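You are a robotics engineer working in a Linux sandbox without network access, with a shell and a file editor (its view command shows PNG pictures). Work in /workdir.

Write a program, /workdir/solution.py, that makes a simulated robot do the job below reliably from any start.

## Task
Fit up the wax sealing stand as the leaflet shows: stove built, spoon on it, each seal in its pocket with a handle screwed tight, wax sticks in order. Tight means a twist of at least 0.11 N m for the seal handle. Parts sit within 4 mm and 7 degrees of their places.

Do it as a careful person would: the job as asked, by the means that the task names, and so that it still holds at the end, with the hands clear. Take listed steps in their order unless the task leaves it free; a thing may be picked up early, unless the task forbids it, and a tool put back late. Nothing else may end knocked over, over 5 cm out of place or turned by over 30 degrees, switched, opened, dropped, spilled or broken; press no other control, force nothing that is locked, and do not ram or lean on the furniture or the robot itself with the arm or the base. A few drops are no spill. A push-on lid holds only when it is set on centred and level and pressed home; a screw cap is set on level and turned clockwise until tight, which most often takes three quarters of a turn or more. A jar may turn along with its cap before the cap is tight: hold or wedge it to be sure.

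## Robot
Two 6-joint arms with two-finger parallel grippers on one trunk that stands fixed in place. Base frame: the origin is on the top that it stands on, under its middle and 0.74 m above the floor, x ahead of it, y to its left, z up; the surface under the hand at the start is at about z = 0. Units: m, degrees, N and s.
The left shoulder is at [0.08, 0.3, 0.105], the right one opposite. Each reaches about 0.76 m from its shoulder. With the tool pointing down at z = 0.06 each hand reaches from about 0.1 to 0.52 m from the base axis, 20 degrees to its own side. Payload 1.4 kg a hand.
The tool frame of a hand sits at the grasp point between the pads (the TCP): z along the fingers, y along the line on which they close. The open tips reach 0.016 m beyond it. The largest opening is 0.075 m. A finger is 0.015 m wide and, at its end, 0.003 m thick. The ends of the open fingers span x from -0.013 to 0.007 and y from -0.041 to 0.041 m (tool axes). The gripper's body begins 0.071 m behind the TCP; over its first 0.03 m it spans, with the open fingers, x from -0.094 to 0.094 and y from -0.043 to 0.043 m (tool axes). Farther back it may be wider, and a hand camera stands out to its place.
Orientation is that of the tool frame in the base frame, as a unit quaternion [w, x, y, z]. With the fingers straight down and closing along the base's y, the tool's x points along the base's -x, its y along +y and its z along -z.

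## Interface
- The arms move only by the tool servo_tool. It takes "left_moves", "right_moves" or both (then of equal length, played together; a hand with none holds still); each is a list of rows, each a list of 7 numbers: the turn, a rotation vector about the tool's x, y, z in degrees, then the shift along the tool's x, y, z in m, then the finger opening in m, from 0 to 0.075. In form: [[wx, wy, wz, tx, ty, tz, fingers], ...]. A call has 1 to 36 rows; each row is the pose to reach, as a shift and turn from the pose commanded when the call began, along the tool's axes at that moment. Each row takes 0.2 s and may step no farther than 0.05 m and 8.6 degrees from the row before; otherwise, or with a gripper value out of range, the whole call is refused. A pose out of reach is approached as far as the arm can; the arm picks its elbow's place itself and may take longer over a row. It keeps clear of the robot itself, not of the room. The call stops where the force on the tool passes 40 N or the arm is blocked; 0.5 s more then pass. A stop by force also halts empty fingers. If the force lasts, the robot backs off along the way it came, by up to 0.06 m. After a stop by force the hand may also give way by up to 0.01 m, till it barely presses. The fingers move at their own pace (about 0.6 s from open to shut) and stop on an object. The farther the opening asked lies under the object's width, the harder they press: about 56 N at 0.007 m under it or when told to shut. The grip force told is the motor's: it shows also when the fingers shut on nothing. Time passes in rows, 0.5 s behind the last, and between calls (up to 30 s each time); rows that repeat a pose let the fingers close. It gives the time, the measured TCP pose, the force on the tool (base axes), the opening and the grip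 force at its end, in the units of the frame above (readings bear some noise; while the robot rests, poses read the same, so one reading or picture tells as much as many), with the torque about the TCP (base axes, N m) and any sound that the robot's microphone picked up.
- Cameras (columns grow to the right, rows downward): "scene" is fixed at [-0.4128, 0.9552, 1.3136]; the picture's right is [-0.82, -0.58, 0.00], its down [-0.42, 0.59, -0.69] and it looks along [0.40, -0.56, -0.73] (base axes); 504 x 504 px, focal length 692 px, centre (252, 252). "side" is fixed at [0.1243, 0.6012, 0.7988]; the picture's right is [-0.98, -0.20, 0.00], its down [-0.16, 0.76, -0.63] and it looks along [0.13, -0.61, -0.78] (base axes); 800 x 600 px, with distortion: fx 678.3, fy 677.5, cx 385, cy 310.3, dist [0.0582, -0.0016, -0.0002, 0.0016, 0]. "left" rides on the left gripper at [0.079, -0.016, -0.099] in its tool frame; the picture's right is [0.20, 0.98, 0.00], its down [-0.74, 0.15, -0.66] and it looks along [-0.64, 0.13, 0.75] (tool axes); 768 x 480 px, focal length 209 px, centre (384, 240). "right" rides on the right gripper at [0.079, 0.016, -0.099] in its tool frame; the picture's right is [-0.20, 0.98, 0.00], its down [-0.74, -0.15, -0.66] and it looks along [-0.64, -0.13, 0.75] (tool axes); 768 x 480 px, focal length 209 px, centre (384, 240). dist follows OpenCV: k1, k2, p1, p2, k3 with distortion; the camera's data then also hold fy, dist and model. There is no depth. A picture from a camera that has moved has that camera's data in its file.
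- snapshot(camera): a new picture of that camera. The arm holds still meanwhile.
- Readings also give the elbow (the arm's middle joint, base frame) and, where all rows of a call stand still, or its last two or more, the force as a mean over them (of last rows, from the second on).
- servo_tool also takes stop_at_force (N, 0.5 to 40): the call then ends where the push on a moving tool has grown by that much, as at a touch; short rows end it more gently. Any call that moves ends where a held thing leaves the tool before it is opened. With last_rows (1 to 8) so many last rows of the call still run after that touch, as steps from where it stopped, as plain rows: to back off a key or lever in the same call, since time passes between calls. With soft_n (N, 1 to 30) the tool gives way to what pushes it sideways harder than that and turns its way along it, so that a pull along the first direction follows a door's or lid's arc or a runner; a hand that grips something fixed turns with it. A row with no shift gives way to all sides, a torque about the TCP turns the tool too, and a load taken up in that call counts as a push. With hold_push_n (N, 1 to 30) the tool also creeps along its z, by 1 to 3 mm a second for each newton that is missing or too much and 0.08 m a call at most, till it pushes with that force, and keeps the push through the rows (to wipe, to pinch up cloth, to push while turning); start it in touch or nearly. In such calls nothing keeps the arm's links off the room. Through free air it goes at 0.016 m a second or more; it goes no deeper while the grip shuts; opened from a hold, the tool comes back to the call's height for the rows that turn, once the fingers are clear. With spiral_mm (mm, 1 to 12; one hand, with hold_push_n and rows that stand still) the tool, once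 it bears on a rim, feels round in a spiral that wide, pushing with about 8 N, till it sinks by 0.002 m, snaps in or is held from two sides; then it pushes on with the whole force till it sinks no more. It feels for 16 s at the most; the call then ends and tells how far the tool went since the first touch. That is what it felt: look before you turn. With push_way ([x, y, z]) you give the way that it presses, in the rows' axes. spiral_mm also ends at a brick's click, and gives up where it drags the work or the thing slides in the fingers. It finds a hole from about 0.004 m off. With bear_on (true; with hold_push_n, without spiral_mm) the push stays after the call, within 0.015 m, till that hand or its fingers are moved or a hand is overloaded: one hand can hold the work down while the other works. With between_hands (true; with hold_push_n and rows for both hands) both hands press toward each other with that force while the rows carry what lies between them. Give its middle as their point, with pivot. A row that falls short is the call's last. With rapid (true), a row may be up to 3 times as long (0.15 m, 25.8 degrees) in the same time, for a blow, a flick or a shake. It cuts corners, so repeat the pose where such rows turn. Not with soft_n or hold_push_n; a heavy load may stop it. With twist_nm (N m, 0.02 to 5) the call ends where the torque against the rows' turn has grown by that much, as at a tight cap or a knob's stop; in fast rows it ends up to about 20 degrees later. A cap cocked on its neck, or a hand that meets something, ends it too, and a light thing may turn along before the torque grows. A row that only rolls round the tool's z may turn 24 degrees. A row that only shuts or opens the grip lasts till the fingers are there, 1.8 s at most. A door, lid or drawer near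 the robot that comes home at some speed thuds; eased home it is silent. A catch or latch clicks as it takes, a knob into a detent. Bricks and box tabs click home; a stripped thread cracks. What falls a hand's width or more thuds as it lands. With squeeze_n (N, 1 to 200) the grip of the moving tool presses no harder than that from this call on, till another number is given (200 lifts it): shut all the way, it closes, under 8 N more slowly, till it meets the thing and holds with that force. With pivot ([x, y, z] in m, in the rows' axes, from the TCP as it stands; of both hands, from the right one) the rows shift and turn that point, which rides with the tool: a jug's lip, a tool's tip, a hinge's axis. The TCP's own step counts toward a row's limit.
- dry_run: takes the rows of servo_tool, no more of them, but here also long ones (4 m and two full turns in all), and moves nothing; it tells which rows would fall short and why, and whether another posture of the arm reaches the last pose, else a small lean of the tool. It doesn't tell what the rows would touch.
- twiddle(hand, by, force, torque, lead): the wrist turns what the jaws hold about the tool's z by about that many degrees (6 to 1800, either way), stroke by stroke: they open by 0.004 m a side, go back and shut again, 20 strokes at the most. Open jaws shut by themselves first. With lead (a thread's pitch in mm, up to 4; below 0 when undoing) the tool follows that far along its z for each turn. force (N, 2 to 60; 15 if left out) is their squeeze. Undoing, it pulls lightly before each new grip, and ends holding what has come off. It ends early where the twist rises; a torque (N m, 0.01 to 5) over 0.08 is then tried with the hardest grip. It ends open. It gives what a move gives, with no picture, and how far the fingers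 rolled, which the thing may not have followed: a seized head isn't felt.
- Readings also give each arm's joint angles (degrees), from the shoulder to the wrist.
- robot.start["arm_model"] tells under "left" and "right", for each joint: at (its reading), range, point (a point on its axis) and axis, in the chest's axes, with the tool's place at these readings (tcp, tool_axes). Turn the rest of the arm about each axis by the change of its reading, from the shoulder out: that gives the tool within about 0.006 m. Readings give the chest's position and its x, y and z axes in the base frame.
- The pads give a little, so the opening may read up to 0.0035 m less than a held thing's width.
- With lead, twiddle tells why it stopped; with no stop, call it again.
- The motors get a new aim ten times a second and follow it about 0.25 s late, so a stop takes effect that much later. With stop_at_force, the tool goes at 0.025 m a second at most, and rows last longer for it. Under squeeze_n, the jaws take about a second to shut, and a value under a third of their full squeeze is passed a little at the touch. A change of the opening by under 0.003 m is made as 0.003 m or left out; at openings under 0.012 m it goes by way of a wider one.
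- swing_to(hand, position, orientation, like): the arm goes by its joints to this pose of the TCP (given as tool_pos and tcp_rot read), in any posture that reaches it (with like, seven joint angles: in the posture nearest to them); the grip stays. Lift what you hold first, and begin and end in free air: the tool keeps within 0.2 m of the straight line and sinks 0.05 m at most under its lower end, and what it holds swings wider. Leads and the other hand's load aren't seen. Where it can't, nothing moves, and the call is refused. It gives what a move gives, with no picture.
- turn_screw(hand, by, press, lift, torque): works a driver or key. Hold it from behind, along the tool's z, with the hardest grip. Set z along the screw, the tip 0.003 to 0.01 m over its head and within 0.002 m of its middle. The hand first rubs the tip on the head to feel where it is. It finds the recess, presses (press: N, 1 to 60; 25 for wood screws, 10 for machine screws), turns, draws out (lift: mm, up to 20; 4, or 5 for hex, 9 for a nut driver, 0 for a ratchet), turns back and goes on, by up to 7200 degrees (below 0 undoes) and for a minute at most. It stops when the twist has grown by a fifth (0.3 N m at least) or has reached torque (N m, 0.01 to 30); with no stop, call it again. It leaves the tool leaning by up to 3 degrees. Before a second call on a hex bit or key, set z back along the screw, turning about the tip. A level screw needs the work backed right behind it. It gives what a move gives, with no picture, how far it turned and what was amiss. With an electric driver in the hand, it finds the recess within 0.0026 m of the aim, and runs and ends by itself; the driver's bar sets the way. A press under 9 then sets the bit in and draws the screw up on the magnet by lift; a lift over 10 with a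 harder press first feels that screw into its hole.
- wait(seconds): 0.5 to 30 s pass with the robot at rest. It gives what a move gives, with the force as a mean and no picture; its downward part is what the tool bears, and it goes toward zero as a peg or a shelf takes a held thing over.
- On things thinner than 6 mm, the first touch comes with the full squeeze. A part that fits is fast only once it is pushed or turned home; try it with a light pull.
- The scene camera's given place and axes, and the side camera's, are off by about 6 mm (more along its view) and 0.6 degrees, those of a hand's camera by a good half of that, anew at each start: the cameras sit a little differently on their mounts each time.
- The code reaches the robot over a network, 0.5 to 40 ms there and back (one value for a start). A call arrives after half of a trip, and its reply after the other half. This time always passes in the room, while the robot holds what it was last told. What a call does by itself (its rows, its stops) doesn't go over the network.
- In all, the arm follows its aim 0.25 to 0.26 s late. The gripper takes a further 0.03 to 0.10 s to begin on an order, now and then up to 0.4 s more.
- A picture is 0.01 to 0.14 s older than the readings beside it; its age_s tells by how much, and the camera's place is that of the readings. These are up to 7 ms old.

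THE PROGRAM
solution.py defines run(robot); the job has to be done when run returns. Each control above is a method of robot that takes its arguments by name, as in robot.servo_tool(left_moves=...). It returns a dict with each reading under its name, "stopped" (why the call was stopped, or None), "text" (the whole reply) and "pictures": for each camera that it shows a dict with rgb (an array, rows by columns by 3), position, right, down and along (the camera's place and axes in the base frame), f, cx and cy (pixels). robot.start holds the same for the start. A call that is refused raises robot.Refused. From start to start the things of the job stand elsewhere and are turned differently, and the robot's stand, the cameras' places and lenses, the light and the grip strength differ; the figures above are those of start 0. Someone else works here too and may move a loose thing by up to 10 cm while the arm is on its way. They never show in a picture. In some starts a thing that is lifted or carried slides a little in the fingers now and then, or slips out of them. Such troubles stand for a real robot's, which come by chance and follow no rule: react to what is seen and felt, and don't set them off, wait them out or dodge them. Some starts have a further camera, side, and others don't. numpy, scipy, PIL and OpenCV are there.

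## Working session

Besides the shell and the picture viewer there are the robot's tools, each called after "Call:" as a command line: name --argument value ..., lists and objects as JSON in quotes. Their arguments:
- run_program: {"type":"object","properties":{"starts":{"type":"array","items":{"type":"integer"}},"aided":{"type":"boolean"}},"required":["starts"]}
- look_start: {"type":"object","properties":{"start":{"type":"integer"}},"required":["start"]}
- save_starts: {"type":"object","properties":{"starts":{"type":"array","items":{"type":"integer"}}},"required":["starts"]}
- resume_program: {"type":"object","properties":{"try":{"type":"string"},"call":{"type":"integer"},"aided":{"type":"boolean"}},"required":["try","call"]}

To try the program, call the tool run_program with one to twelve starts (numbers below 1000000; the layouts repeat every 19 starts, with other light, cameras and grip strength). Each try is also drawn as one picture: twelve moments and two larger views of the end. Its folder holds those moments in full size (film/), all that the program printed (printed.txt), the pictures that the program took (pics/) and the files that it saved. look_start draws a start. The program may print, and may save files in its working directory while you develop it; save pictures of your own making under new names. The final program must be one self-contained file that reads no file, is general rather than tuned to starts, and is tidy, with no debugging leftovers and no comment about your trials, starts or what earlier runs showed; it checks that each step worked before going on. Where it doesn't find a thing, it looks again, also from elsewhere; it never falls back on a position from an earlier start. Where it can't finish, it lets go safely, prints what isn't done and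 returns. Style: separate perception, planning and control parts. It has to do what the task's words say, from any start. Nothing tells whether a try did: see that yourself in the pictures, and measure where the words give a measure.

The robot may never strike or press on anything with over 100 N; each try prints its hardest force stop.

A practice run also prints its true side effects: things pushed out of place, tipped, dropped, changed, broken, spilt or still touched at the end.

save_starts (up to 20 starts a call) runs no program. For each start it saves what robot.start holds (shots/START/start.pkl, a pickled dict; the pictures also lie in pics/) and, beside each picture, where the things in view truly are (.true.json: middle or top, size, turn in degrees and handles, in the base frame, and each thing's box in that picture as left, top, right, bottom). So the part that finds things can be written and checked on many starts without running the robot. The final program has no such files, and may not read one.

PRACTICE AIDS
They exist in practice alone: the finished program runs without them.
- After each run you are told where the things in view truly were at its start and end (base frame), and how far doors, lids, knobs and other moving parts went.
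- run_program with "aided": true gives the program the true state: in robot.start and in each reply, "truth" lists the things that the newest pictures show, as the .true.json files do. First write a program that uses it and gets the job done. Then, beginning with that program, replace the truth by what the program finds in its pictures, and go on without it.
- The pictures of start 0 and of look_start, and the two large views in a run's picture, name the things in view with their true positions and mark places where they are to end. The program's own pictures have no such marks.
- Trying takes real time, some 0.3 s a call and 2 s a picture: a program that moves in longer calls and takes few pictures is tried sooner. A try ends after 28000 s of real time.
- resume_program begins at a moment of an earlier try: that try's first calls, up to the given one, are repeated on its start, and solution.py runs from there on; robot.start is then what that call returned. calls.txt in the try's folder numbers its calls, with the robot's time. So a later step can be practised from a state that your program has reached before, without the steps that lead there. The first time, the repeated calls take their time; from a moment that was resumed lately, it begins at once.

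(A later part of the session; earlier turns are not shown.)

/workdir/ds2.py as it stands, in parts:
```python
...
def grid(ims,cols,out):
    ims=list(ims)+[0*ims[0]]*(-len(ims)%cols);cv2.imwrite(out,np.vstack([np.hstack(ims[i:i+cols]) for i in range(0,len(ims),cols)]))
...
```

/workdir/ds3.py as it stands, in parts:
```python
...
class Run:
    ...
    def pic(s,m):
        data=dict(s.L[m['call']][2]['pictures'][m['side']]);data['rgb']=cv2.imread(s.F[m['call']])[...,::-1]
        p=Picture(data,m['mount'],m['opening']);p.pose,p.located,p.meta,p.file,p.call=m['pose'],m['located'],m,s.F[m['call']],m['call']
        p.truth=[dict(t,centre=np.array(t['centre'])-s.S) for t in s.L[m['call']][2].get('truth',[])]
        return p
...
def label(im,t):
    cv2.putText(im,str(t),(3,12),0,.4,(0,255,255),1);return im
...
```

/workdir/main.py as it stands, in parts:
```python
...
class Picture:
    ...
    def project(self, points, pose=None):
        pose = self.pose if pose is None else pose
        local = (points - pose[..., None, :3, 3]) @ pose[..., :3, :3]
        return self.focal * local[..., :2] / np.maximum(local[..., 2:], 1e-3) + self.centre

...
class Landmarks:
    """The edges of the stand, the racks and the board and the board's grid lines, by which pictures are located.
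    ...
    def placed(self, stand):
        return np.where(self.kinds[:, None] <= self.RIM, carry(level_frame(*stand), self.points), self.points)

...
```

```bash
cd /workdir; head -60 runs/023_start1014/my.txt | cut -c1-260; ls runs/023_start1014/pics | head -20
```

```text
cwd /workdir/runs/023_start1014
 survey 219 0.31 15 2
leaflet -0.003999999999999948 0.5279061121818347 -0.017045386135578156
      red wax stick [ 33. 247.  14.] [ 0. -1. -0.] 322 0.20 0.17 False
      red wax stick [ 52. 249.  39.] [-0.8  0.   0.6] 170 0.39 0.35 False
      red wax stick [ 37. 248.  14.] [-1.  0.  0.] 273 0.16 0.05 False
      red wax stick [ 45. 262.  14.] [-1.  0.  0.] 241 0.16 -0.01 False
      red wax stick [ 25. 245.  54.] [-0.  0.  1.] 388 0.27 0.43 False
      red wax stick [ 31. 249.  53.] [-0.   0.1  1. ] 442 0.35 0.49 False
      red wax stick [ 73. 246.  53.] [0. 0. 1.] 442 0.33 -0.10 False
      red wax stick [  14. -275.   54.] [-0.  0.  1.] 433 0.08 -0.06 False
      green wax stick [ 98. 250.  14.] [-1.  0.  0.] 434 0.17 0.05 False
      green wax stick [ 68. 252.  14.] [-1.  0.  0.] 245 0.14 0.01 False
      green wax stick [ 78. 246.  14.] [-1.  0.  0.] 409 0.20 0.04 False
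      green wax stick [ 50. 262.  14.] [-1. -0.  0.] 229 0.15 0.02 False
      green wax stick [ 76. 247.  54.] [-0.  -0.1  1. ] 443 0.43 -0.02 False
      green wax stick [ 71. 245.  54.] [-0.  0.  1.] 442 0.25 0.16 False
      green wax stick [ 87. 248.  54.] [-0.  -0.1  1. ] 451 0.33 -0.07 False
      blue wax stick [  2. 251.  14.] [-1.  0. -0.] 258 0.17 0.22 False
      blue wax stick [ -3. 258.  14.] [-1.  0. -0.] 259 0.12 -0.03 False
      blue wax stick [ 30. 257.  14.] [-1.  0.  0.] 231 0.21 0.00 False
      blue wax stick [ -9. 245.  14.] [-1.  0. -0.] 338 0.13 0.01 False
      blue wax stick [ -6. 248.  55.] [ 0.1 -0.   1. ] 430 0.38 0.32 False
      blue wax stick [ -8. 263.  54.] [-0.  0.  1.] 311 0.20 -0.18 False
      blue wax stick [-22. 247.  54.] [-0.  0.  1.] 352 0.25 0.39 False
      blue wax stick [  4. 248.  54.] [0.1 0.  1. ] 391 0.28 0.05 False
      stove leg [  32. -170.   33.] [-0.6 -0.4  0.7] 179 0.26 0.75 False
      stove leg [  95. -169.   13.] [-0.5 -0.8  0. ] 257 0.21 0.01 False
      stove leg [ 104. -170.   15.] [-0.6 -0.6  0.5] 271 0.34 0.45 False
      stove leg [-122. -171.   28.] [-0.8 -0.3  0.5] 171 0.16 0.60 False
      stove leg [  24. -166.   44.] [-0.  0.  1.] 306 0.17 0.19 False
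      stove leg [ -35. -342.   44.] [ 0. -0.  1.] 224 0.14 0.62 False
      stove leg [  78. -165.   43.] [ 0.1 -0.1  1. ] 311 0.25 0.61 False
      stove leg [  81. -156.   43.] [-0.1 -0.3  0.9] 302 0.20 0.61 False
      seal handle [  -8. -359.   20.] [-1.  -0.2  0.1] 512 0.71 0.72 True
      seal handle [ -90. -316.   20.] [-1.   0.   0.1] 375 0.52 0.66 True
      seal handle [  41. -294.   20.] [-1.   0.1  0.1] 454 0.56 0.66 True
      seal handle [  23. -278.   20.] [-1.  -0.3  0.1] 506 0.16 0.03 True
      seal handle [ 129. -176.   11.] [-0.9 -0.3  0.1] 484 0.26 0.00 True
      seal handle [ -90. -317.   20.] [-0.4 -0.9  0.1] 376 0.51 0.66 True
      seal handle [  18. -275.   44.] [-0.  0.  1.] 464 0.14 0.15 False
      seal handle [ -78. -314.   19.] [0.9 0.5 0.1] 392 0.16 0.17 True
      seal handle [  41. -294.   20.] [ 0.4 -0.9  0.1] 454 0.56 0.66 True
      seal handle [ -90. -316.   20.] [-0.9  0.3  0.1] 373 0.51 0.66 True
      seal handle [ -73. -317.   19.] [-0.8 -0.6  0.1] 393 0.16 0.12 True
      seal handle [ 113. -177.   20.] [-1.   0.   0.1] 524 0.19 0.29 True
      seal handle [ 118. -154.   20.] [-0.9  0.4  0.1] 515 0.21 0.22 True
      seal handle [ -97. -317.   44.] [ 0. -0.  1.] 316 0.14 0.06 False
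      seal handle [-108. -312.   44.] [ 0. -0.  1.] 306 0.13 -0.18 False
      seal handle [ 115. -145.   20.] [-1.   0.2  0.1] 502 0.19 0.23 True
      seal handle [  91. -155.   44.] [ 0. -0.  1.] 466 0.20 0.19 False
      melting spoon [ 21. 183.  16.] [-0.1  0.   1. ] 471 0.18 0.57 True
      melting spoon [ 33. 177.  16.] [-0.1 -0.   1. ] 623 0.18 0.21 True
      melting spoon [ 59. 181.  16.] [-0.1 -0.   1. ] 489 0.20 -0.03 True
      melting spoon [-215.   19.   15.] [-0.1 -0.   1. ] 632 0.52 0.40 True
      stove plate [-214. -163.   13.] [-0.  0.  1.] 665 0.19 0.02 True
      stove plate [-208. -139.   13.] [-0.  0.  1.] 713 0.31 0.55 True
      stove plate [  80. -103.   43.] [-0.  0.  1.] 722 0.15 -0.16 True
      stove plate [  91. -116.   33.] [ 0.8 -0.1  0.6] 337 0.31 0.02 False
      square seal [  42. -175.   22.] [-0. -0.  1.] 320 0.37 0.74 True
000_left.json
000_left.png
000_right.json
000_right.png
000_scene.json
000_scene.png
000_side.json
000_side.png
005_left.json
005_left.png
007_left.json
007_left.png
010_left.json
010_left.png
012_left.json
012_left.png
016_right.json
016_right.png
019_right.json
019_right.png
```

```bash
cd /workdir && ./py tmp/audit.py '023_start??' '023_start101[123]' | cut -c1-200
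```

```text
== 023_start1011 ['END [] 1726/955']
  56 ! stove leg TROUBLE injected drop t 154/82 attempt:2347 fill:2337 place:2223 insert:17
  95 miss stove leg  pick 0 1.0 -2.0 0.7 | -0.2 0 0 [ 0 9 56 4 50]
  108 ! stove leg  staging stove leg left [-162.8 270.1 13. ] 3.431592885322313 inf
  116 off stove leg  in hand 1.1 0.0 -0.1 | 0 1.1 0.0 42 0.23 0.30 1.9 0.0064 T(-3 5 -3 t120/59)
  117 off stove leg  in hand -0.9 0.0 0.7 | 0 8.6 0.1 40 0.28 0.38 9.8 0.0064 DOUBT T(-5 7 1 t91/88)
  140 miss stove leg  pick 0 1.4 -0.5 6.0 | -0.3 -0.2 0.2 [ 0 0 16 54 91]
  141 ! stove leg TROUBLE the hand does not get to the stove leg t 306/192 attempt:2347 fill:2336 pick:2058
  154 miss stove leg  pick 0 0.0 0.5 6.2 | -0.1 -0.1 -0.1 [ 0 0 16 50 89]
  155 ! stove leg TROUBLE the hand does not get to the stove leg t 328/207 attempt:2347 fill:2336 pick:2058
  168 miss stove leg  pick 0 2.0 -0.7 6.2 | -0.1 -0.1 0.1 [ 0 0 16 53 91]
  169 ! stove leg TROUBLE the hand does not get to the stove leg t 351/223 attempt:2347 fill:2336 pick:2058
  182 miss stove leg  pick 0 0.6 -0.2 6.5 | -0.2 0.1 0.2 [ 0 0 16 49 95]
  183 ! stove leg TROUBLE the hand does not get to the stove leg t 373/238 attempt:2347 fill:2336 pick:2058
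  196 miss stove leg  pick 0 0.2 1.4 3.5 | 0.6 0.1 0 [ 0 0 15 60 103]
  238 ! square seal TROUBLE injected drop t 478/309 attempt:2347 fill:2337 place:2223 insert:17
  247 ! square seal  staging square seal right [-166.5 -180. 20. ] 1.8147245588167051 inf
  263 ! square seal  staging square seal right [-180. -140. 9.] 3.409646446043748 inf
  309 ! hexagon seal TROUBLE injected drop t 643/421 attempt:2347 fill:2337 place:2223 insert:17
  342 ! oval seal TROUBLE injected drop t 704/470 attempt:2347 fill:2337 place:2223 insert:17
  396 twist seal handle  stroke 3.75 -1.4 2.4 1.0 | 0.1 0.0 0.1 0.0246 0.17 [-0.1 0.1 1.3] (36 -40 85 y-144 t0)
  399 weak seal handle  track seal handle 0.0 0 0.0 | 0 0.0 0 99 0.15
  400 ! seal handle TROUBLE the seal handle is not where it was t 994/594 attempt:2347 fill:2336 pick:2052
  406 weak seal handle  track seal handle -0.2 0.2 0.0 | 0 0.0 0.1 124 0.27
  407 ! seal handle TROUBLE the seal handle is not where it was t 1021/605 attempt:2347 fill:2336 pick:2052
  422 miss seal handle  pick 0 0.0 -0.3 2.7 | -0.2 -0.1 0.0 [ 0 0 0 1 203]
  434 again seal handle  hover -150.0 1.1 1.3 2.1 | 0.3 -0.6 -0.1 [0 2 0 3 9] [-0.2 0.8 0.1]
  464 miss seal handle  pick 0 0.8 0.3 3.6 | 0.3 -0.3 0.2 [ 0 0 0 23 70]
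  475 again seal handle  hover -150.0 0.7 2.5 2.5 | 0.3 -0.6 0.2 [23 7 0 0 45] [0.1 0.2 1.8]
  573 again blue wax sti  hover 135.0 0.7 -0.1 0.9 | -0.1 -0.4 0.3 [ 5 33 87 1 126] [-0. 0.2 -2.1]
== 023_start1012 ['END [] 1484/819']
  59 weak tea light  track tea light 0 0.0 0 | 0.0 0 0.0 92 0.37
  68 ! tea light TROUBLE injected drop t 149/62 attempt:2347 fill:2337 place:2223 insert:17
  87 slid tea light  WITNESS 2 [ -1. -217. -80.] -0.8 0.1 -0.5 | -0.1 -3.9 0.0 128 0.42 0.66 T(-0 -0 1 t8/8)
  178 ! square seal TROUBLE injected drop t 353/222 attempt:2347 fill:2337 place:2223 insert:17
  271 ! seal handle  staging seal handle right [-180. -184.9 17. ] 1.8305236380554017 inf
  281 miss seal handle  pick 0 0.1 2.8 1.0 | 0.1 0 0.2 [ 0 0 0 11 31]
  298 ! seal handle  STOP stopped in row 26 (right hand): the held thing left the tool; the commanded pose is now the measured one 0.0 [ 0.1 -1.4 -1.4]
  299 ! seal handle TROUBLE stopped in row 26 (right hand): the held thing left the tool; the commanded pose is now the measured one t 738/437 attempt:2347 fill:2337 plac
  342 ! seal handle  staging seal handle right [-180. -184.9 17. ] 2.1968643726423833 inf
  352 miss seal handle  pick 0 2.3 0.4 3.9 | 0 -0.7 0.0 [ 0 0 0 17 65]
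  401 ! melting spoo TROUBLE injected drop t 1275/676 attempt:2347 fill:2337 place:2223 insert:17
  435 ! red wax stic TROUBLE injected drop t 1350/727 attempt:2347 fill:2337 place:2223 insert:17
== 023_start1013 ['END [] 1469/804']
  49 ! stove leg TROUBLE injected drop t 162/77 attempt:2347 fill:2337 place:2223 insert:17
  103 miss stove leg  pick 0 0.6 -0.6 3.1 | -0.3 -0.6 0.2 [ 86 72 70 10 207]
  162 ! hexagon seal TROUBLE injected drop t 364/231 attempt:2347 fill:2337 place:2223 insert:17
  164 weak hexagon seal  track seal handle 0.1 0.1 0 | 0 0.0 0.1 191 0.26
  206 weak seal handle  track seal handle 0.0 0.3 0.1 | 0.0 0 0.0 101 0.19
  207 ! seal handle TROUBLE the seal handle is not where it was t 459/298 attempt:2347 fill:2336 pick:2052
  209 weak seal handle  track seal handle 0.3 -0.5 -0.1 | 0.0 -0.1 0.3 146 0.38
  224 ! seal handle TROUBLE injected drop t 497/319 attempt:2347 fill:2337 place:2223 insert:17
  226 weak seal handle  track seal handle 0.3 -0.3 0 | 0 0 0.1 273 0.27
  300 ! seal handle  staging seal handle right [-140. -184.9 17. ] 6.29895099813138 inf
  310 miss seal handle  pick 0 0.7 -0.5 2.1 | 0.0 -0.2 0.1 [ 18 10 0 1 147]
  347 twist seal handle  stroke 3.80 -0.2 0.1 -0.4 | 0.0 0.1 0.1 0.0247 0.18 [-0.2 0.7 2.4] (-32 -72 85 y-37 t0)
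  384 again red wax stic  hover 135.0 -0.7 -0.3 0.3 | 0.0 -0.1 -0.1 [ 29 31 79 19 125] [-0.5 0.8 4.6]
  401 ! green wax st TROUBLE injected drop t 1311/700 attempt:2347 fill:2337 place:2223 insert:17
  416 off green wax st  in hand 0.1 0.2 -0.1 | -0.1 0.1 0.0 69 0.44 0.47 0.2 0.0104 T(-0 -1 -16 t1/1)
  417 off green wax st  in hand 0.3 0.2 -0.2 | -0.1 0.2 0.0 69 0.43 0.49 0.4 0.0104 T(-1 -2 -16 t8/9)
  418 off green wax st  in hand 0.4 0.3 -0.2 | -0.2 0.3 0.1 69 0.52 0.52 0.6 0.0104 T(-2 -1 -16 t8/8)
  420 off green wax st  in hand 0.3 0.3 -0.1 | -0.1 0.2 0.1 52 0.53 0.53 0.4 0.0104 T(0 -0 -16 t1/1)
  422 off green wax st  in hand 0.3 0.3 -0.2 | -0.1 0.2 0.1 46 0.54 0.54 0.4 0.0104 T(0 -0 -16 t1/1)
  424 off green wax st  in hand 0.3 0.3 -0.2 | -0.1 0.2 0.1 46 0.58 0.58 0.5 0.0104 T(0 -0 -16 t1/1)
  431 ! green wax st TROUBLE the green wax stick does not sit in its place t 1367/740 attempt:2347 fill:2337 place:2231
== 023_start38 ['END [] 1445/746']
  122 weak stove plate  track stove plate 0 0 0 | 0 0.0 0 176 0.01
  123 ! stove plate TROUBLE the stove plate is not where it was t 350/187 attempt:2347 fill:2336 pick:2052
  268 ! seal handle  staging seal handle right [-140. -264.9 17. ] 2.364687601598626 inf
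  269 weak seal handle  track seal handle 0.6 -0.6 -0.3 | 0.1 -0.1 0.4 132 0.37
  271 weak seal handle  track seal handle 0.8 -0.9 -0.4 | 0.2 -0.2 0.8 263 0.36
  273 weak seal handle  track seal handle 0.8 -1.0 -0.3 | 0.3 -0.5 1.4 398 0.39
  278 miss seal handle  pick 0 -0.4 -1.6 1.8 | -0.2 0 0.2 [ 0 5 0 29 40]
  319 weak melting spoo  track melting spoon -0.3 0.4 -1.2 | 1.1 1.1 0.0 149 0.22
  320 ! melting spoo TROUBLE the melting spoon is not where it was t 1188/592 attempt:2347 fill:2336 pick:2052
  335 miss melting spoo  pick 0 -0.3 -1.2 1.9 | -0.4 0.3 -0.1 [ 0 0 0 0 86]
== 023_start39 ['END [] 1380/752']
  129 ! square seal  STOP stopped in row 5 (right hand): the held thing left the tool; the commanded pose is now the measured one 0.0 [-2.3 -1.1 -1. ]
  130 ! square seal TROUBLE stopped in row 5 (right hand): the held thing left the tool; the commanded pose is now the measured one t 305/191 attempt:2347 fill:2337 place
  194 weak seal handle  track seal handle 0.1 -0.1 0 | 0.0 0 0.0 99 0.22
  195 ! seal handle TROUBLE the seal handle is not where it was t 414/274 attempt:2347 fill:2336 pick:2052
  197 weak seal handle  track seal handle 0.0 0.4 0.1 | 0.0 0.0 -0.1 431 0.29
  212 ! seal handle  STOP stopped in row 5 (right hand): the held thing left the tool; the commanded pose is now the measured one 0.0 [-0.6 0. -0.5]
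  213 ! seal handle TROUBLE stopped in row 5 (right hand): the held thing left the tool; the commanded pose is now the measured one t 453/299 attempt:2347 fill:2337 place
  215 weak seal handle  track seal handle 0.0 0 0.0 | 0 0.0 0.0 232 0.02
  262 off seal handle  in hand -5.5 -0.1 2.2 | 0.0 -5.1 0.0 75 0.17 0.61 6.4 0.0245 DOUBT T(-2 -0 -3 t8/4)
  263 slid seal handle  WITNESS 2 [-22. 218. -12.] -5.5 0 2.3 | 0 -5.1 0.0 136 0.12 0.50 T(0 1 1 t3/4)
  286 ! seal handle  staging seal handle right [-180. -304.9 17. ] 5.275809083904017 inf
  298 off seal handle  in hand 5.7 0 1.9 | 0.0 3.9 0 47 0.06 0.46 9.6 0.0146 DOUBT T(5 -2 16 t85/106)
  299 off seal handle  in hand 6.1 -0.1 0 | 0.0 5.9 0 46 0.12 0.45 10.8 0.0146 DOUBT T(1 -3 15 t84/103)
  352 again melting spoo  hover 120.0 -1.4 -0.8 0.8 | -0.7 0.2 0.0 [ 36 49 10 27 210] [ 0.2 0.1 -0.5]
  387 miss green wax st  pick 0 2.0 -1.3 0.7 | -0.1 -0.2 -0.1 [ 0 9 52 23 59]
== 023_start40 ['END [] 1665/866']
  33 ! tea light  STOP stopped in row 10 (left hand): the held thing left the tool; the commanded pose is now the measured one 0.017 [-1. 0.7 -0.5]
  34 ! tea light TROUBLE stopped in row 10 (left hand): the held thing left the tool; the commanded pose is now the measured one t 140/52 attempt:2347 fill:2337 place:
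  35 ! tea light TROUBLE the tea light has slipped out t 147/56 attempt:2345 recover:2167 free_hands:2160 set_down:2136 regard:2081
  112 off stove leg  WITNESS 2 [ -46. -218. -7.] -0.4 0.3 -1.6 | -0.2 -0.6 0.1 65 0.59 0.70 T(-0 0 3 t11/11)
  205 ! seal handle  STOP stopped in row 6 (right hand): the held thing left the tool; the commanded pose is now the measured one 0.0 [ 0.2 -0.6 -1.1]
  206 ! seal handle TROUBLE stopped in row 6 (right hand): the held thing left the tool; the commanded pose is now the measured one t 473/292 attempt:2347 fill:2336 pick:
  257 slid seal handle  WITNESS 2 [-32. 227. -28.] -3.2 -0.2 2.9 | 0.1 -2.7 -0.1 153 0.36 0.49 T(1 0 1 t5/4)
  262 off seal handle  in hand -3.0 -0.2 -1.8 | 0.1 0.4 -0.1 84 0.13 0.68 3.5 0.0244 DOUBT T(0 -0 -4 t9/10)
  263 slid seal handle  WITNESS 2 [-13. 234. -24.] -3.5 -0.3 -1.1 | 0.1 0.2 -0.1 153 0.15 0.62 T(0 0 -1 t9/10)
  265 again seal handle  hover -150.0 0.8 0.5 -0.1 | 0 -0.2 0.2 [20 20 0 5 20] [-0. 0.3 1.1]
  303 again seal handle  hover -150.0 1.2 0.6 0.8 | 0.3 -0.3 0.2 [22 6 0 5 58] [0. 0.1 1.3]
  309 again seal handle  hover -90.0 1.3 0.8 1.5 | 0.5 -0.2 -0.1 [15 6 0 5 63] [0.1 0.2 1.2]
  357 off red wax stic  in hand 0.0 0.1 0 | 0 0 0.0 57 0.46 0.51 0.1 0.0099 T(-3 -1 12 t1/4)
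  358 off red wax stic  in hand 1.7 -0.3 2.8 | 0.2 -0.7 -0.1 76 0.46 0.54 3.6 0.0099 DOUBT T(-4 1 11 t9/13)
  359 off red wax stic  WITNESS 2 [ 20. -307. -5.] -4.2 0.2 1.4 | -0.1 -4.7 0.1 150 0.37 0.61 T(-2 1 14 t12/13)
  360 off red wax stic  in hand 0.2 0.2 -0.1 | -0.1 0.1 0.0 73 0.52 0.52 0.3 0.0099 T(-2 1 12 t10/10)
  362 off red wax stic  in hand 0.2 0.1 -0.1 | -0.1 0.1 0.0 73 0.52 0.56 0.3 0.0099 DOUBT T(0 1 13 t8/7)
  363 off red wax stic  WITNESS 2 [ 71. -235. -55.] 5.2 -0.4 1.3 | 0.2 0.5 -0.1 166 0.44 0.63 T(1 -1 10 t8/8)
  364 off red wax stic  in hand 0.0 0.1 0 | -0.1 0.0 0.0 78 0.55 0.55 0.1 0.0099 T(-2 -0 9 t8/9)
  365 again red wax stic  hover 45.0 -2.6 -0.8 4.8 | -0.6 0 -0.4 [ 25 27 84 6 140] [-0.1 0.1 0.2]
  366 off red wax stic  in hand 4.8 -0.5 0.2 | 0.2 3.3 -0.2 81 0.49 0.61 5.0 0.0101 DOUBT T(-2 -1 9 t7/5)
  367 off red wax stic  WITNESS 2 [ -7. -287. -53.] -1.8 0.4 0.7 | -0.1 2.0 0.2 159 0.37 0.63 T(0 -4 9 t6/6)
  368 off red wax stic  in hand 0.6 0.7 -0.3 | -0.3 0.4 0.2 75 0.27 0.27 0.9 0.0101 T(3 -2 9 t9/7)
  369 again red wax stic  hover -135.0 3.3 -0.9 4.2 | -0.2 -0.8 0.0 [27 32 81 3 97] [-0.3 0.1 -0.5]
  370 off red wax stic  in hand 10.3 0.1 -3.8 | -0.1 6.5 0.0 79 0.35 0.62 11.1 0.0101 DOUBT T(3 -1 9 t8/7)
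  371 off red wax stic  WITNESS 2 [ -6. -290. -58.] 5.7 0.8 -1.6 | -0.4 3.9 0.2 161 0.58 0.64 T(0 -2 7 t7/6)
  372 off red wax stic  in hand 0.7 0.9 -0.5 | -0.4 0.5 0.2 77 0.31 0.31 1.3 0.0103 T(3 -1 7 t9/7)
  373 again red wax stic  hover -135.0 2.6 2.4 3.6 | 0.8 -0.7 0.2 [31 30 85 5 88] [-0.2 0.1 -0.7]
  374 off red wax stic  in hand 10.9 0.2 -7.1 | -0.1 8.2 0.1 80 0.23 0.58 13.1 0.0103 DOUBT T(3 -0 7 t7/4)
  375 off red wax stic  WITNESS 2 [ 22. -312. -9.] 7.1 0.8 -2.6 | -0.4 5.0 0.2 162 0.22 0.60 T(0 -0 5 t5/4)
  376 off red wax stic  in hand 0.5 0.8 -0.4 | -0.3 0.4 0.2 80 0.29 0.29 1.0 0.0103 T(3 -0 5 t8/4)
  377 again red wax stic  hover 135.0 1.1 1.3 1.8 | 0.7 -0.1 0.2 [25 25 84 6 88] [-0.2 0. -0.6]
  378 off red wax stic  in hand 0.0 0.0 0 | 0 0.0 0.0 80 0.08 0.08 0.0 0.0103 T(9 -1 4 t3/9)
  380 ! red wax stic TROUBLE the red wax stick does not go in t 1431/725 attempt:2347 fill:2337 place:2223 insert:2218
  381 off red wax stic  in hand 16.2 0.4 -12.0 | -0.2 12.4 0.2 83 0.28 0.62 20.4 0.0103 DOUBT T(8 -5 3 t2/14)
  428 again green wax st  hover -45.0 -0.5 -0.6 -0.2 | -0.3 -0.4 -0.2 [ 10 23 68 4 140] [0.1 0.3 0.1]
== 023_start43 ['END [] 1274/693']
  249 ! seal handle  staging seal handle right [-180. -184.9 17. ] 1.7622128520892464 inf
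  298 ! seal handle  staging seal handle right [-180. -184.9 17. ] 2.1835140201203496 inf
  308 miss seal handle  pick 0 2.0 -0.3 2.3 | 0 -0.5 0 [ 0 0 0 14 64]
```

```bash
cd /workdir && cat > tmp/d1.py <<'EOF'
from ds3 import *
R=Run('023_start1014')
for m in R.M[:34]: print(m['call'],m['side'],m['located'],m['counts'],(m['pose'][:3,3]*1e3).round(),m['stand']*1e3,(m['mount'][:3,3]*1e3))
ims=[]
for m in R.M[:6]:
    p=R.pic(m);im=cv2.imread(p.file);L=Landmarks()
    for q in p.project(L.placed(m['stand'])[L.kinds<4]): 
        if abs(q).max()<2000: cv2.circle(im,tuple(q.round().astype(int)),1,(0,255,0),-1)
    ims.append(label(im,m['call']))
grid(ims[:4],2,'tmp/a.png')
EOF
./py tmp/d1.py; grep -E "stock|survey|seek" runs/023_start1014/my.txt | cut -c1-700 | head
```

```text
4 left True [11  8  9  1 91] [-165.  107.  246.] [ 0.  0. -0.] [  76.7  -14.4 -100.2]
6 left True [12  9 11  0 17] [-160.   27.  209.] [0. 0. 0.] [  76.7  -14.4 -100.2]
8 left True [10  4 11  6 60] [-171.  149.  236.] [ 0.  0. -0.] [  76.7  -14.4 -100.2]
10 left True [12 10 13  0 36] [-151.  126.  209.] [-0.   0.  -0.1] [  76.7  -14.4 -100.2]
13 right True [ 96   6   0  11 327] [-175. -190.  257.] [ 0.   0.  -0.1] [  75.7   13.8 -100. ]
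15 right True [133  30  64   8 169] [-163.  -44.  208.] [ 0.   0.  -0.4] [  75.7   13.8 -100. ]
17 right True [111  16   0   8 221] [-157. -162.  235.] [ 0.1  0.  -0.4] [  75.7   13.8 -100. ]
19 right True [134  34   0  13 215] [-145. -147.  209.] [ 0.1  0.  -0.4] [  75.7   13.8 -100. ]
22 right True [  6   0   0  42 239] [-276. -289.  229.] [ 0.1  0.  -0.5] [  75.7   13.8 -100. ]
25 right True [ 0  0  0 28 88] [ -63. -297.  230.] [ 0.1  0.  -0.5] [  75.7   13.8 -100. ]
27 right True [ 20   0  43  37 213] [-298.   82.  203.] [ 0.1  0.  -0.5] [  75.7   13.8 -100. ]
30 left True [ 0  0  1  0 61] [-80. 242. 238.] [ 0.1  0.  -0.5] [  76.7  -14.4 -100.2]
32 left False [0 0 3 2 6] [-66. 211. 230.] [ 0.1  0.  -0.5] [  76.7  -14.4 -100.2]
34 left False [3 0 1 1 5] [-19. 242. 226.] [ 0.1  0.  -0.5] [  76.7  -14.4 -100.2]
36 left False [7 4 2 7 9] [-32. 157. 228.] [ 0.1  0.  -0.5] [  76.7  -14.4 -100.2]
38 left False [ 6  1  1  9 10] [-23. 190. 227.] [ 0.1  0.  -0.5] [  76.7  -14.4 -100.2]
40 left False [3 1 4 3 1] [-18. 274. 226.] [ 0.1  0.  -0.5] [  76.7  -14.4 -100.2]
42 left False [ 0  1  1  2 21] [-83. 308. 228.] [ 0.1  0.  -0.5] [  76.7  -14.4 -100.2]
44 left False [ 0  1 11  6  5] [-30. 124. 231.] [ 0.1  0.  -0.5] [  76.7  -14.4 -100.2]
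46 left True [ 1  8 12  2  9] [-63.  17. 237.] [ 0.1  0.1 -0.3] [  76.7  -14.4 -100.2]
48 left False [0 0 2 1 1] [ -5. 210. 230.] [ 0.1  0.1 -0.3] [  76.7  -14.4 -100.2]
50 left False [ 0  0  0  3 23] [-64. 281. 231.] [ 0.1  0.1 -0.3] [  76.7  -14.4 -100.2]
52 left True [ 0  0 12  0 39] [-120.  265.  231.] [ 0.1  0.1 -0.3] [  76.7  -14.4 -100.2]
54 left False [0 0 1 0 3] [-40. 320. 198.] [ 0.1  0.1 -0.3] [  76.7  -14.4 -100.2]
56 left False [ 0  0  3  0 17] [-34. 357. 228.] [ 0.1  0.1 -0.3] [  76.7  -14.4 -100.2]
58 left False [3 2 8 5 8] [-77. 275. 226.] [ 0.1  0.1 -0.3] [  76.7  -14.4 -100.2]
60 left False [4 2 3 2 2] [-34. 273. 199.] [ 0.1  0.1 -0.3] [  76.7  -14.4 -100.2]
62 left True [ 1 10  1  3 21] [-60. 230. 231.] [ 0.1  0.1 -0. ] [  76.7  -14.4 -100.2]
64 left False [ 3  0  2  0 18] [-84. 395. 221.] [ 0.1  0.1 -0. ] [  76.7  -14.4 -100.2]
66 left False [0 0 5 0 8] [-28. 409. 221.] [ 0.1  0.1 -0. ] [  76.7  -14.4 -100.2]
68 left False [ 0  0  1  0 10] [ -8. 415. 186.] [ 0.1  0.1 -0. ] [  76.7  -14.4 -100.2]
70 left True [ 0  0  2  0 62] [-65. 400. 239.] [0.1 0.1 0.1] [  76.7  -14.4 -100.2]
73 right True [ 0  0  0 25 71] [ -61. -336.  239.] [0.1 0.1 0.1] [  75.7   13.8 -100. ]
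75 right True [  0   0   0  34 163] [ -67. -266.  248.] [0.1 0.1 0.1] [  75.7   13.8 -100. ]
 survey 219 0.31 15 2
stock [('red wax stick', array([ 31., 249.,  53.]), '(15 265 54 y-90 t0)'), ('green wax stick', False, False), ('blue wax stick', array([ -6., 248.,  55.]), '(15 265 54 y-90 t0)'), ('stove leg', False, False), ('stove leg', False, False), ('stove leg', False, False), ('seal handle', array([  -8., -359.,   20.]), '(-8 -359 21 y145 t85)'), ('seal handle', array([  41., -294.,   20.]), '(40 -293 21 y-48 t85)'), ('seal handle', array([ -90., -316.,   20.]), '(-90 -316 21 y-166 t85)'), ('melting spoon', array([-215.,   19.,   15.]), '(-215 20 16 y-95 t4)'), ('stove plate', False, False), ('square seal', array([  95., -159.,   23.]), '(95 -159 23 y173 t0)'), ('hexagon seal', array([  42., -175.,  
 survey 229 0.31 11 4
 seek inf [('green wax stick', False, False), ('stove leg', array([ 94., 190.,  11.]), '(60 200 44 y-90 t0)'), ('stove leg', array([ 28., 181.,  44.]), '(15 200 44 y-90 t0)'), ('stove leg', False, False), ('stove plate', array([-208., -139.,   13.]), '(-202 -142 13 y-29 t0)'), ('tea light', False, False)]
 survey 332 0.23 29 17
 seek inf [('green wax stick', False, False), ('stove leg', False, False), ('tea light', False, False)]
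 survey 229 0.31 13 1
 seek inf [('tea light', False, False)]
 survey 332 0.23 29 22
 seek inf [('tea light', False, False)]
```

View /workdir/tmp/a.png

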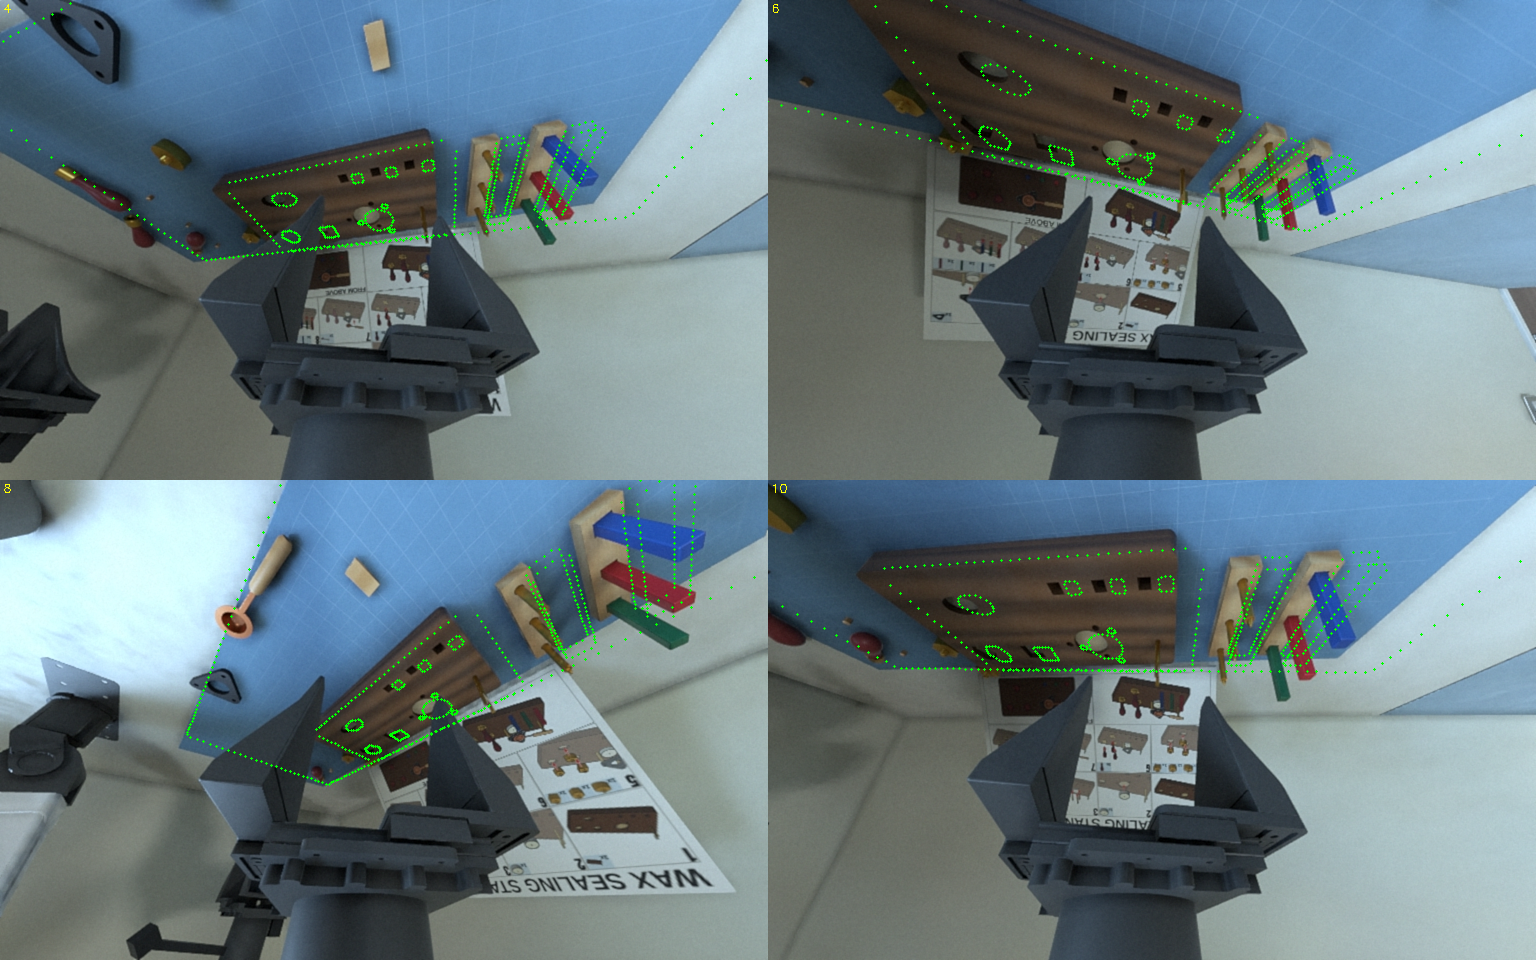

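```bash
cd /workdir; ls; wc -l src/*; cat src/35_scene.py 2>/dev/null | head -400
```

```text
__pycache__
ana1.py
ana2.py
ba.py
ba_run.py
build.sh
dev.py
ds2.py
ds3.py
ds4.py
errm.py
errm2.py
final.py
fing.py
fing2.py
fixd.py
kin.py
loc0.py
loc_run.py
main.py
mkds.py
orth.py
pics
py
replay.py
runs
shots
shp.py
solution.py
src
start0
t1.py
tmp
tools_cam.py
tools_mont.py
xp.py
   149 src/00_head.py
    15 src/01_dev.py
    74 src/05_solid.py
   371 src/10_things.py
   305 src/20_picture.py
    66 src/30_fit.py
   105 src/35_scene.py
   199 src/37_find.py
   176 src/40_kin.py
   272 src/45_plan.py
   190 src/60_arm.py
   348 src/70_skills.py
   114 src/80_job.py
  2384 total
class Scene:
    """Where everything is believed to be."""

    def __init__(self):
        self.landmarks = Landmarks()
        self.leaflet = leaflet_shape(LEAFLET_WIDTH + 2 * LEAFLET_PLAY), np.eye(4)
        self.robot = frame(np.r_[-STAND_AHEAD, 0])
        self.unseen = [(UNSEEN_SHAPE, np.eye(4))]
        # Parts that are sought together are found in this order, the plainest first.
        kinds = *STICKS.values(), *[LEG] * 3, *[HANDLE] * 3, SPOON, PLATE, *SEALS.values(), TEA_LIGHT
        self.parts = [Part(kind) for kind in kinds]

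    @property
    def stand(self):
        return level_frame(*self.landmarks.stand)

    def pose(self, part):
        return self.stand @ part.pose if part.seat else part.pose

    def lose(self, part, last):
        part.pose, part.seat, part.last, part.tight = None, None, last, False

    def occupant(self, seat):
        return next((part for part in self.parts if part.seat is seat), None)

    def covered(self, part):
        return any(other.seat and part.seat in other.seat.covers for other in self.parts)

    def accept(self, part, seat):
        """Count a loose part as seated if it is where a seat would have it."""
        exact = None if part.pose is None else seat.snapped(inv(self.stand) @ part.pose)
        if exact is not None:
            part.pose, part.doubt, part.seat = exact, seat.doubt, seat
        return exact is not None

    def loose(self, without=()):
        """The shapes and poses of the parts that lie or sit somewhere."""
        return [(part.kind.shape, self.pose(part)) for part in self.parts
                if part.pose is not None and part not in without]

    def bodies(self, without=()):
        """Everything to keep clear of, with the lost parts where they were last."""
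        lost = [(part.kind.shape, part.last) for part in self.parts if part.last is not None]
        return [(BOARD_SHAPE, np.eye(4)), (STAND_SHAPE, self.stand), (ROBOT_SHAPE, self.robot),
                (SURROUNDS_SHAPE, np.eye(4)), self.leaflet] + self.unseen + lost + self.loose(without)

    def ground(self, margin):
        """Points just over the open ground, up to a margin around the board."""
        xs, ys = (np.arange(low - margin, high + margin + 1e-3, 0.04) for low, high in zip(BOARD[2], BOARD[0]))
        points = at_height(np.array(list(itertools.product(xs, ys))), 0)
        points[:, 2] = np.maximum(self.floor(points), BOARD_TOP) + 0.005
        covered = (points[:, 0] > LEAFLET_FOOT[0] - 0.02) & (np.abs(points[:, 1]) < LEAFLET_WIDTH / 2)
        return points[~covered & (ROBOT_SHAPE.distance(carry(inv(self.robot), points)) > 0.01)]

    def floor(self, points):
        """The height of the table, the board or the stand under points."""
        on_board = ((points[..., :2] < BOARD[0]) & (points[..., :2] > BOARD[2])).all(-1)
        on_stand = (np.abs(carry(inv(self.stand), points)[..., :2]) < STAND[0]).all(-1)
        return np.where(on_stand, STAND_TOP, BOARD_TOP * on_board)

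    def dropped(self, kind, poses):
        """Poses raised or lowered till the part touches the floor."""
        corners = carry(poses, kind.shape.corners[::1 + len(kind.shape.corners) // 60])
        return shifted(poses, (self.floor(corners) - corners[..., 2]).max(-1)[..., None] * Z)

    def screens(self, pose, without=()):
        """What may hide something at a pose from the camera."""
        near = [body for body in self.loose(without) if np.linalg.norm(body[1][:3, 3] - pose[:3, 3]) < 0.13]
        return [(FITTINGS_SHAPE, np.eye(4)), (STAND_SHAPE, self.stand)] + near

    def examine(self, kind, pose, covariance, pictures, without=()):
        """Fit a part that is supposed to be at a pose."""
        views = [(picture, picture.pose) for picture in pictures]
        return fit_shape(kind.shape, pose, covariance, views, self.screens(pose, without))

    def track(self, part, pictures):
        """Refine a part's pose by pictures; it is lost if they belie it, or if it has left its seat."""
        kind, pose, seat = part.kind, self.pose(part), part.seat
        fit = self.examine(kind, pose, part.doubt, sharpest(pictures, kind, pose), [part])
        log('    track', kind.name, fmt(gap(kind.aligned(fit.pose, pose), pose)), fit.count, '%.2f' % fit.support)
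        if fit.count >= 20:
            part.pose, part.seat = kind.aligned(fit.pose, pose), None
            if fit.support < (seat.borne_out if seat else BORNE_OUT) or seat and not self.accept(part, seat):
                self.lose(part, pose)

    def place_leaflet(self, pictures):
        """Find how far the leaflet stands to the side, by the dark drawing near its foot."""
        shifts = np.arange(-LEAFLET_PLAY, LEAFLET_PLAY, 0.002)
        ys = shifts[:, None, None] + LEAFLET_DRAWING[:, None] + np.outer([1, -1], [-0.006, 0.006])
        rows = LEAFLET_FOOT + np.outer(np.linspace(0.12, 0.24, 6), LEAFLET_TOP - LEAFLET_FOOT)
        points = (rows + np.multiply.outer(ys, Y)[..., None, :]).reshape(-1, 3)
        total, count = np.zeros((2, len(shifts), 2))
        for picture in pictures:
            pixels = picture.project(points)
            shown = picture.within(picture.free, pixels) & ~STAND_SHAPE.crosses(points, picture.pose[:3, 3])
            column, row = np.clip(pixels.round(), 0, picture.size - 1).astype(int).T
            values = np.where(shown, picture.brightness[row, column], np.nan).reshape(*ys.shape, -1)
            steps = values[:, :, 0] - values[:, :, 1]
            total, count = total + np.nansum(steps, -1), count + np.isfinite(steps).sum(-1)
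        contrast = (total / (count + 3)).min(1)
        log('leaflet', shifts[contrast.argmax()], contrast.max(), np.median(contrast))
        if contrast.max() > 0.4:
            self.leaflet = leaflet_shape(LEAFLET_WIDTH + 0.015), frame(shifts[contrast.argmax()] * Y)
```

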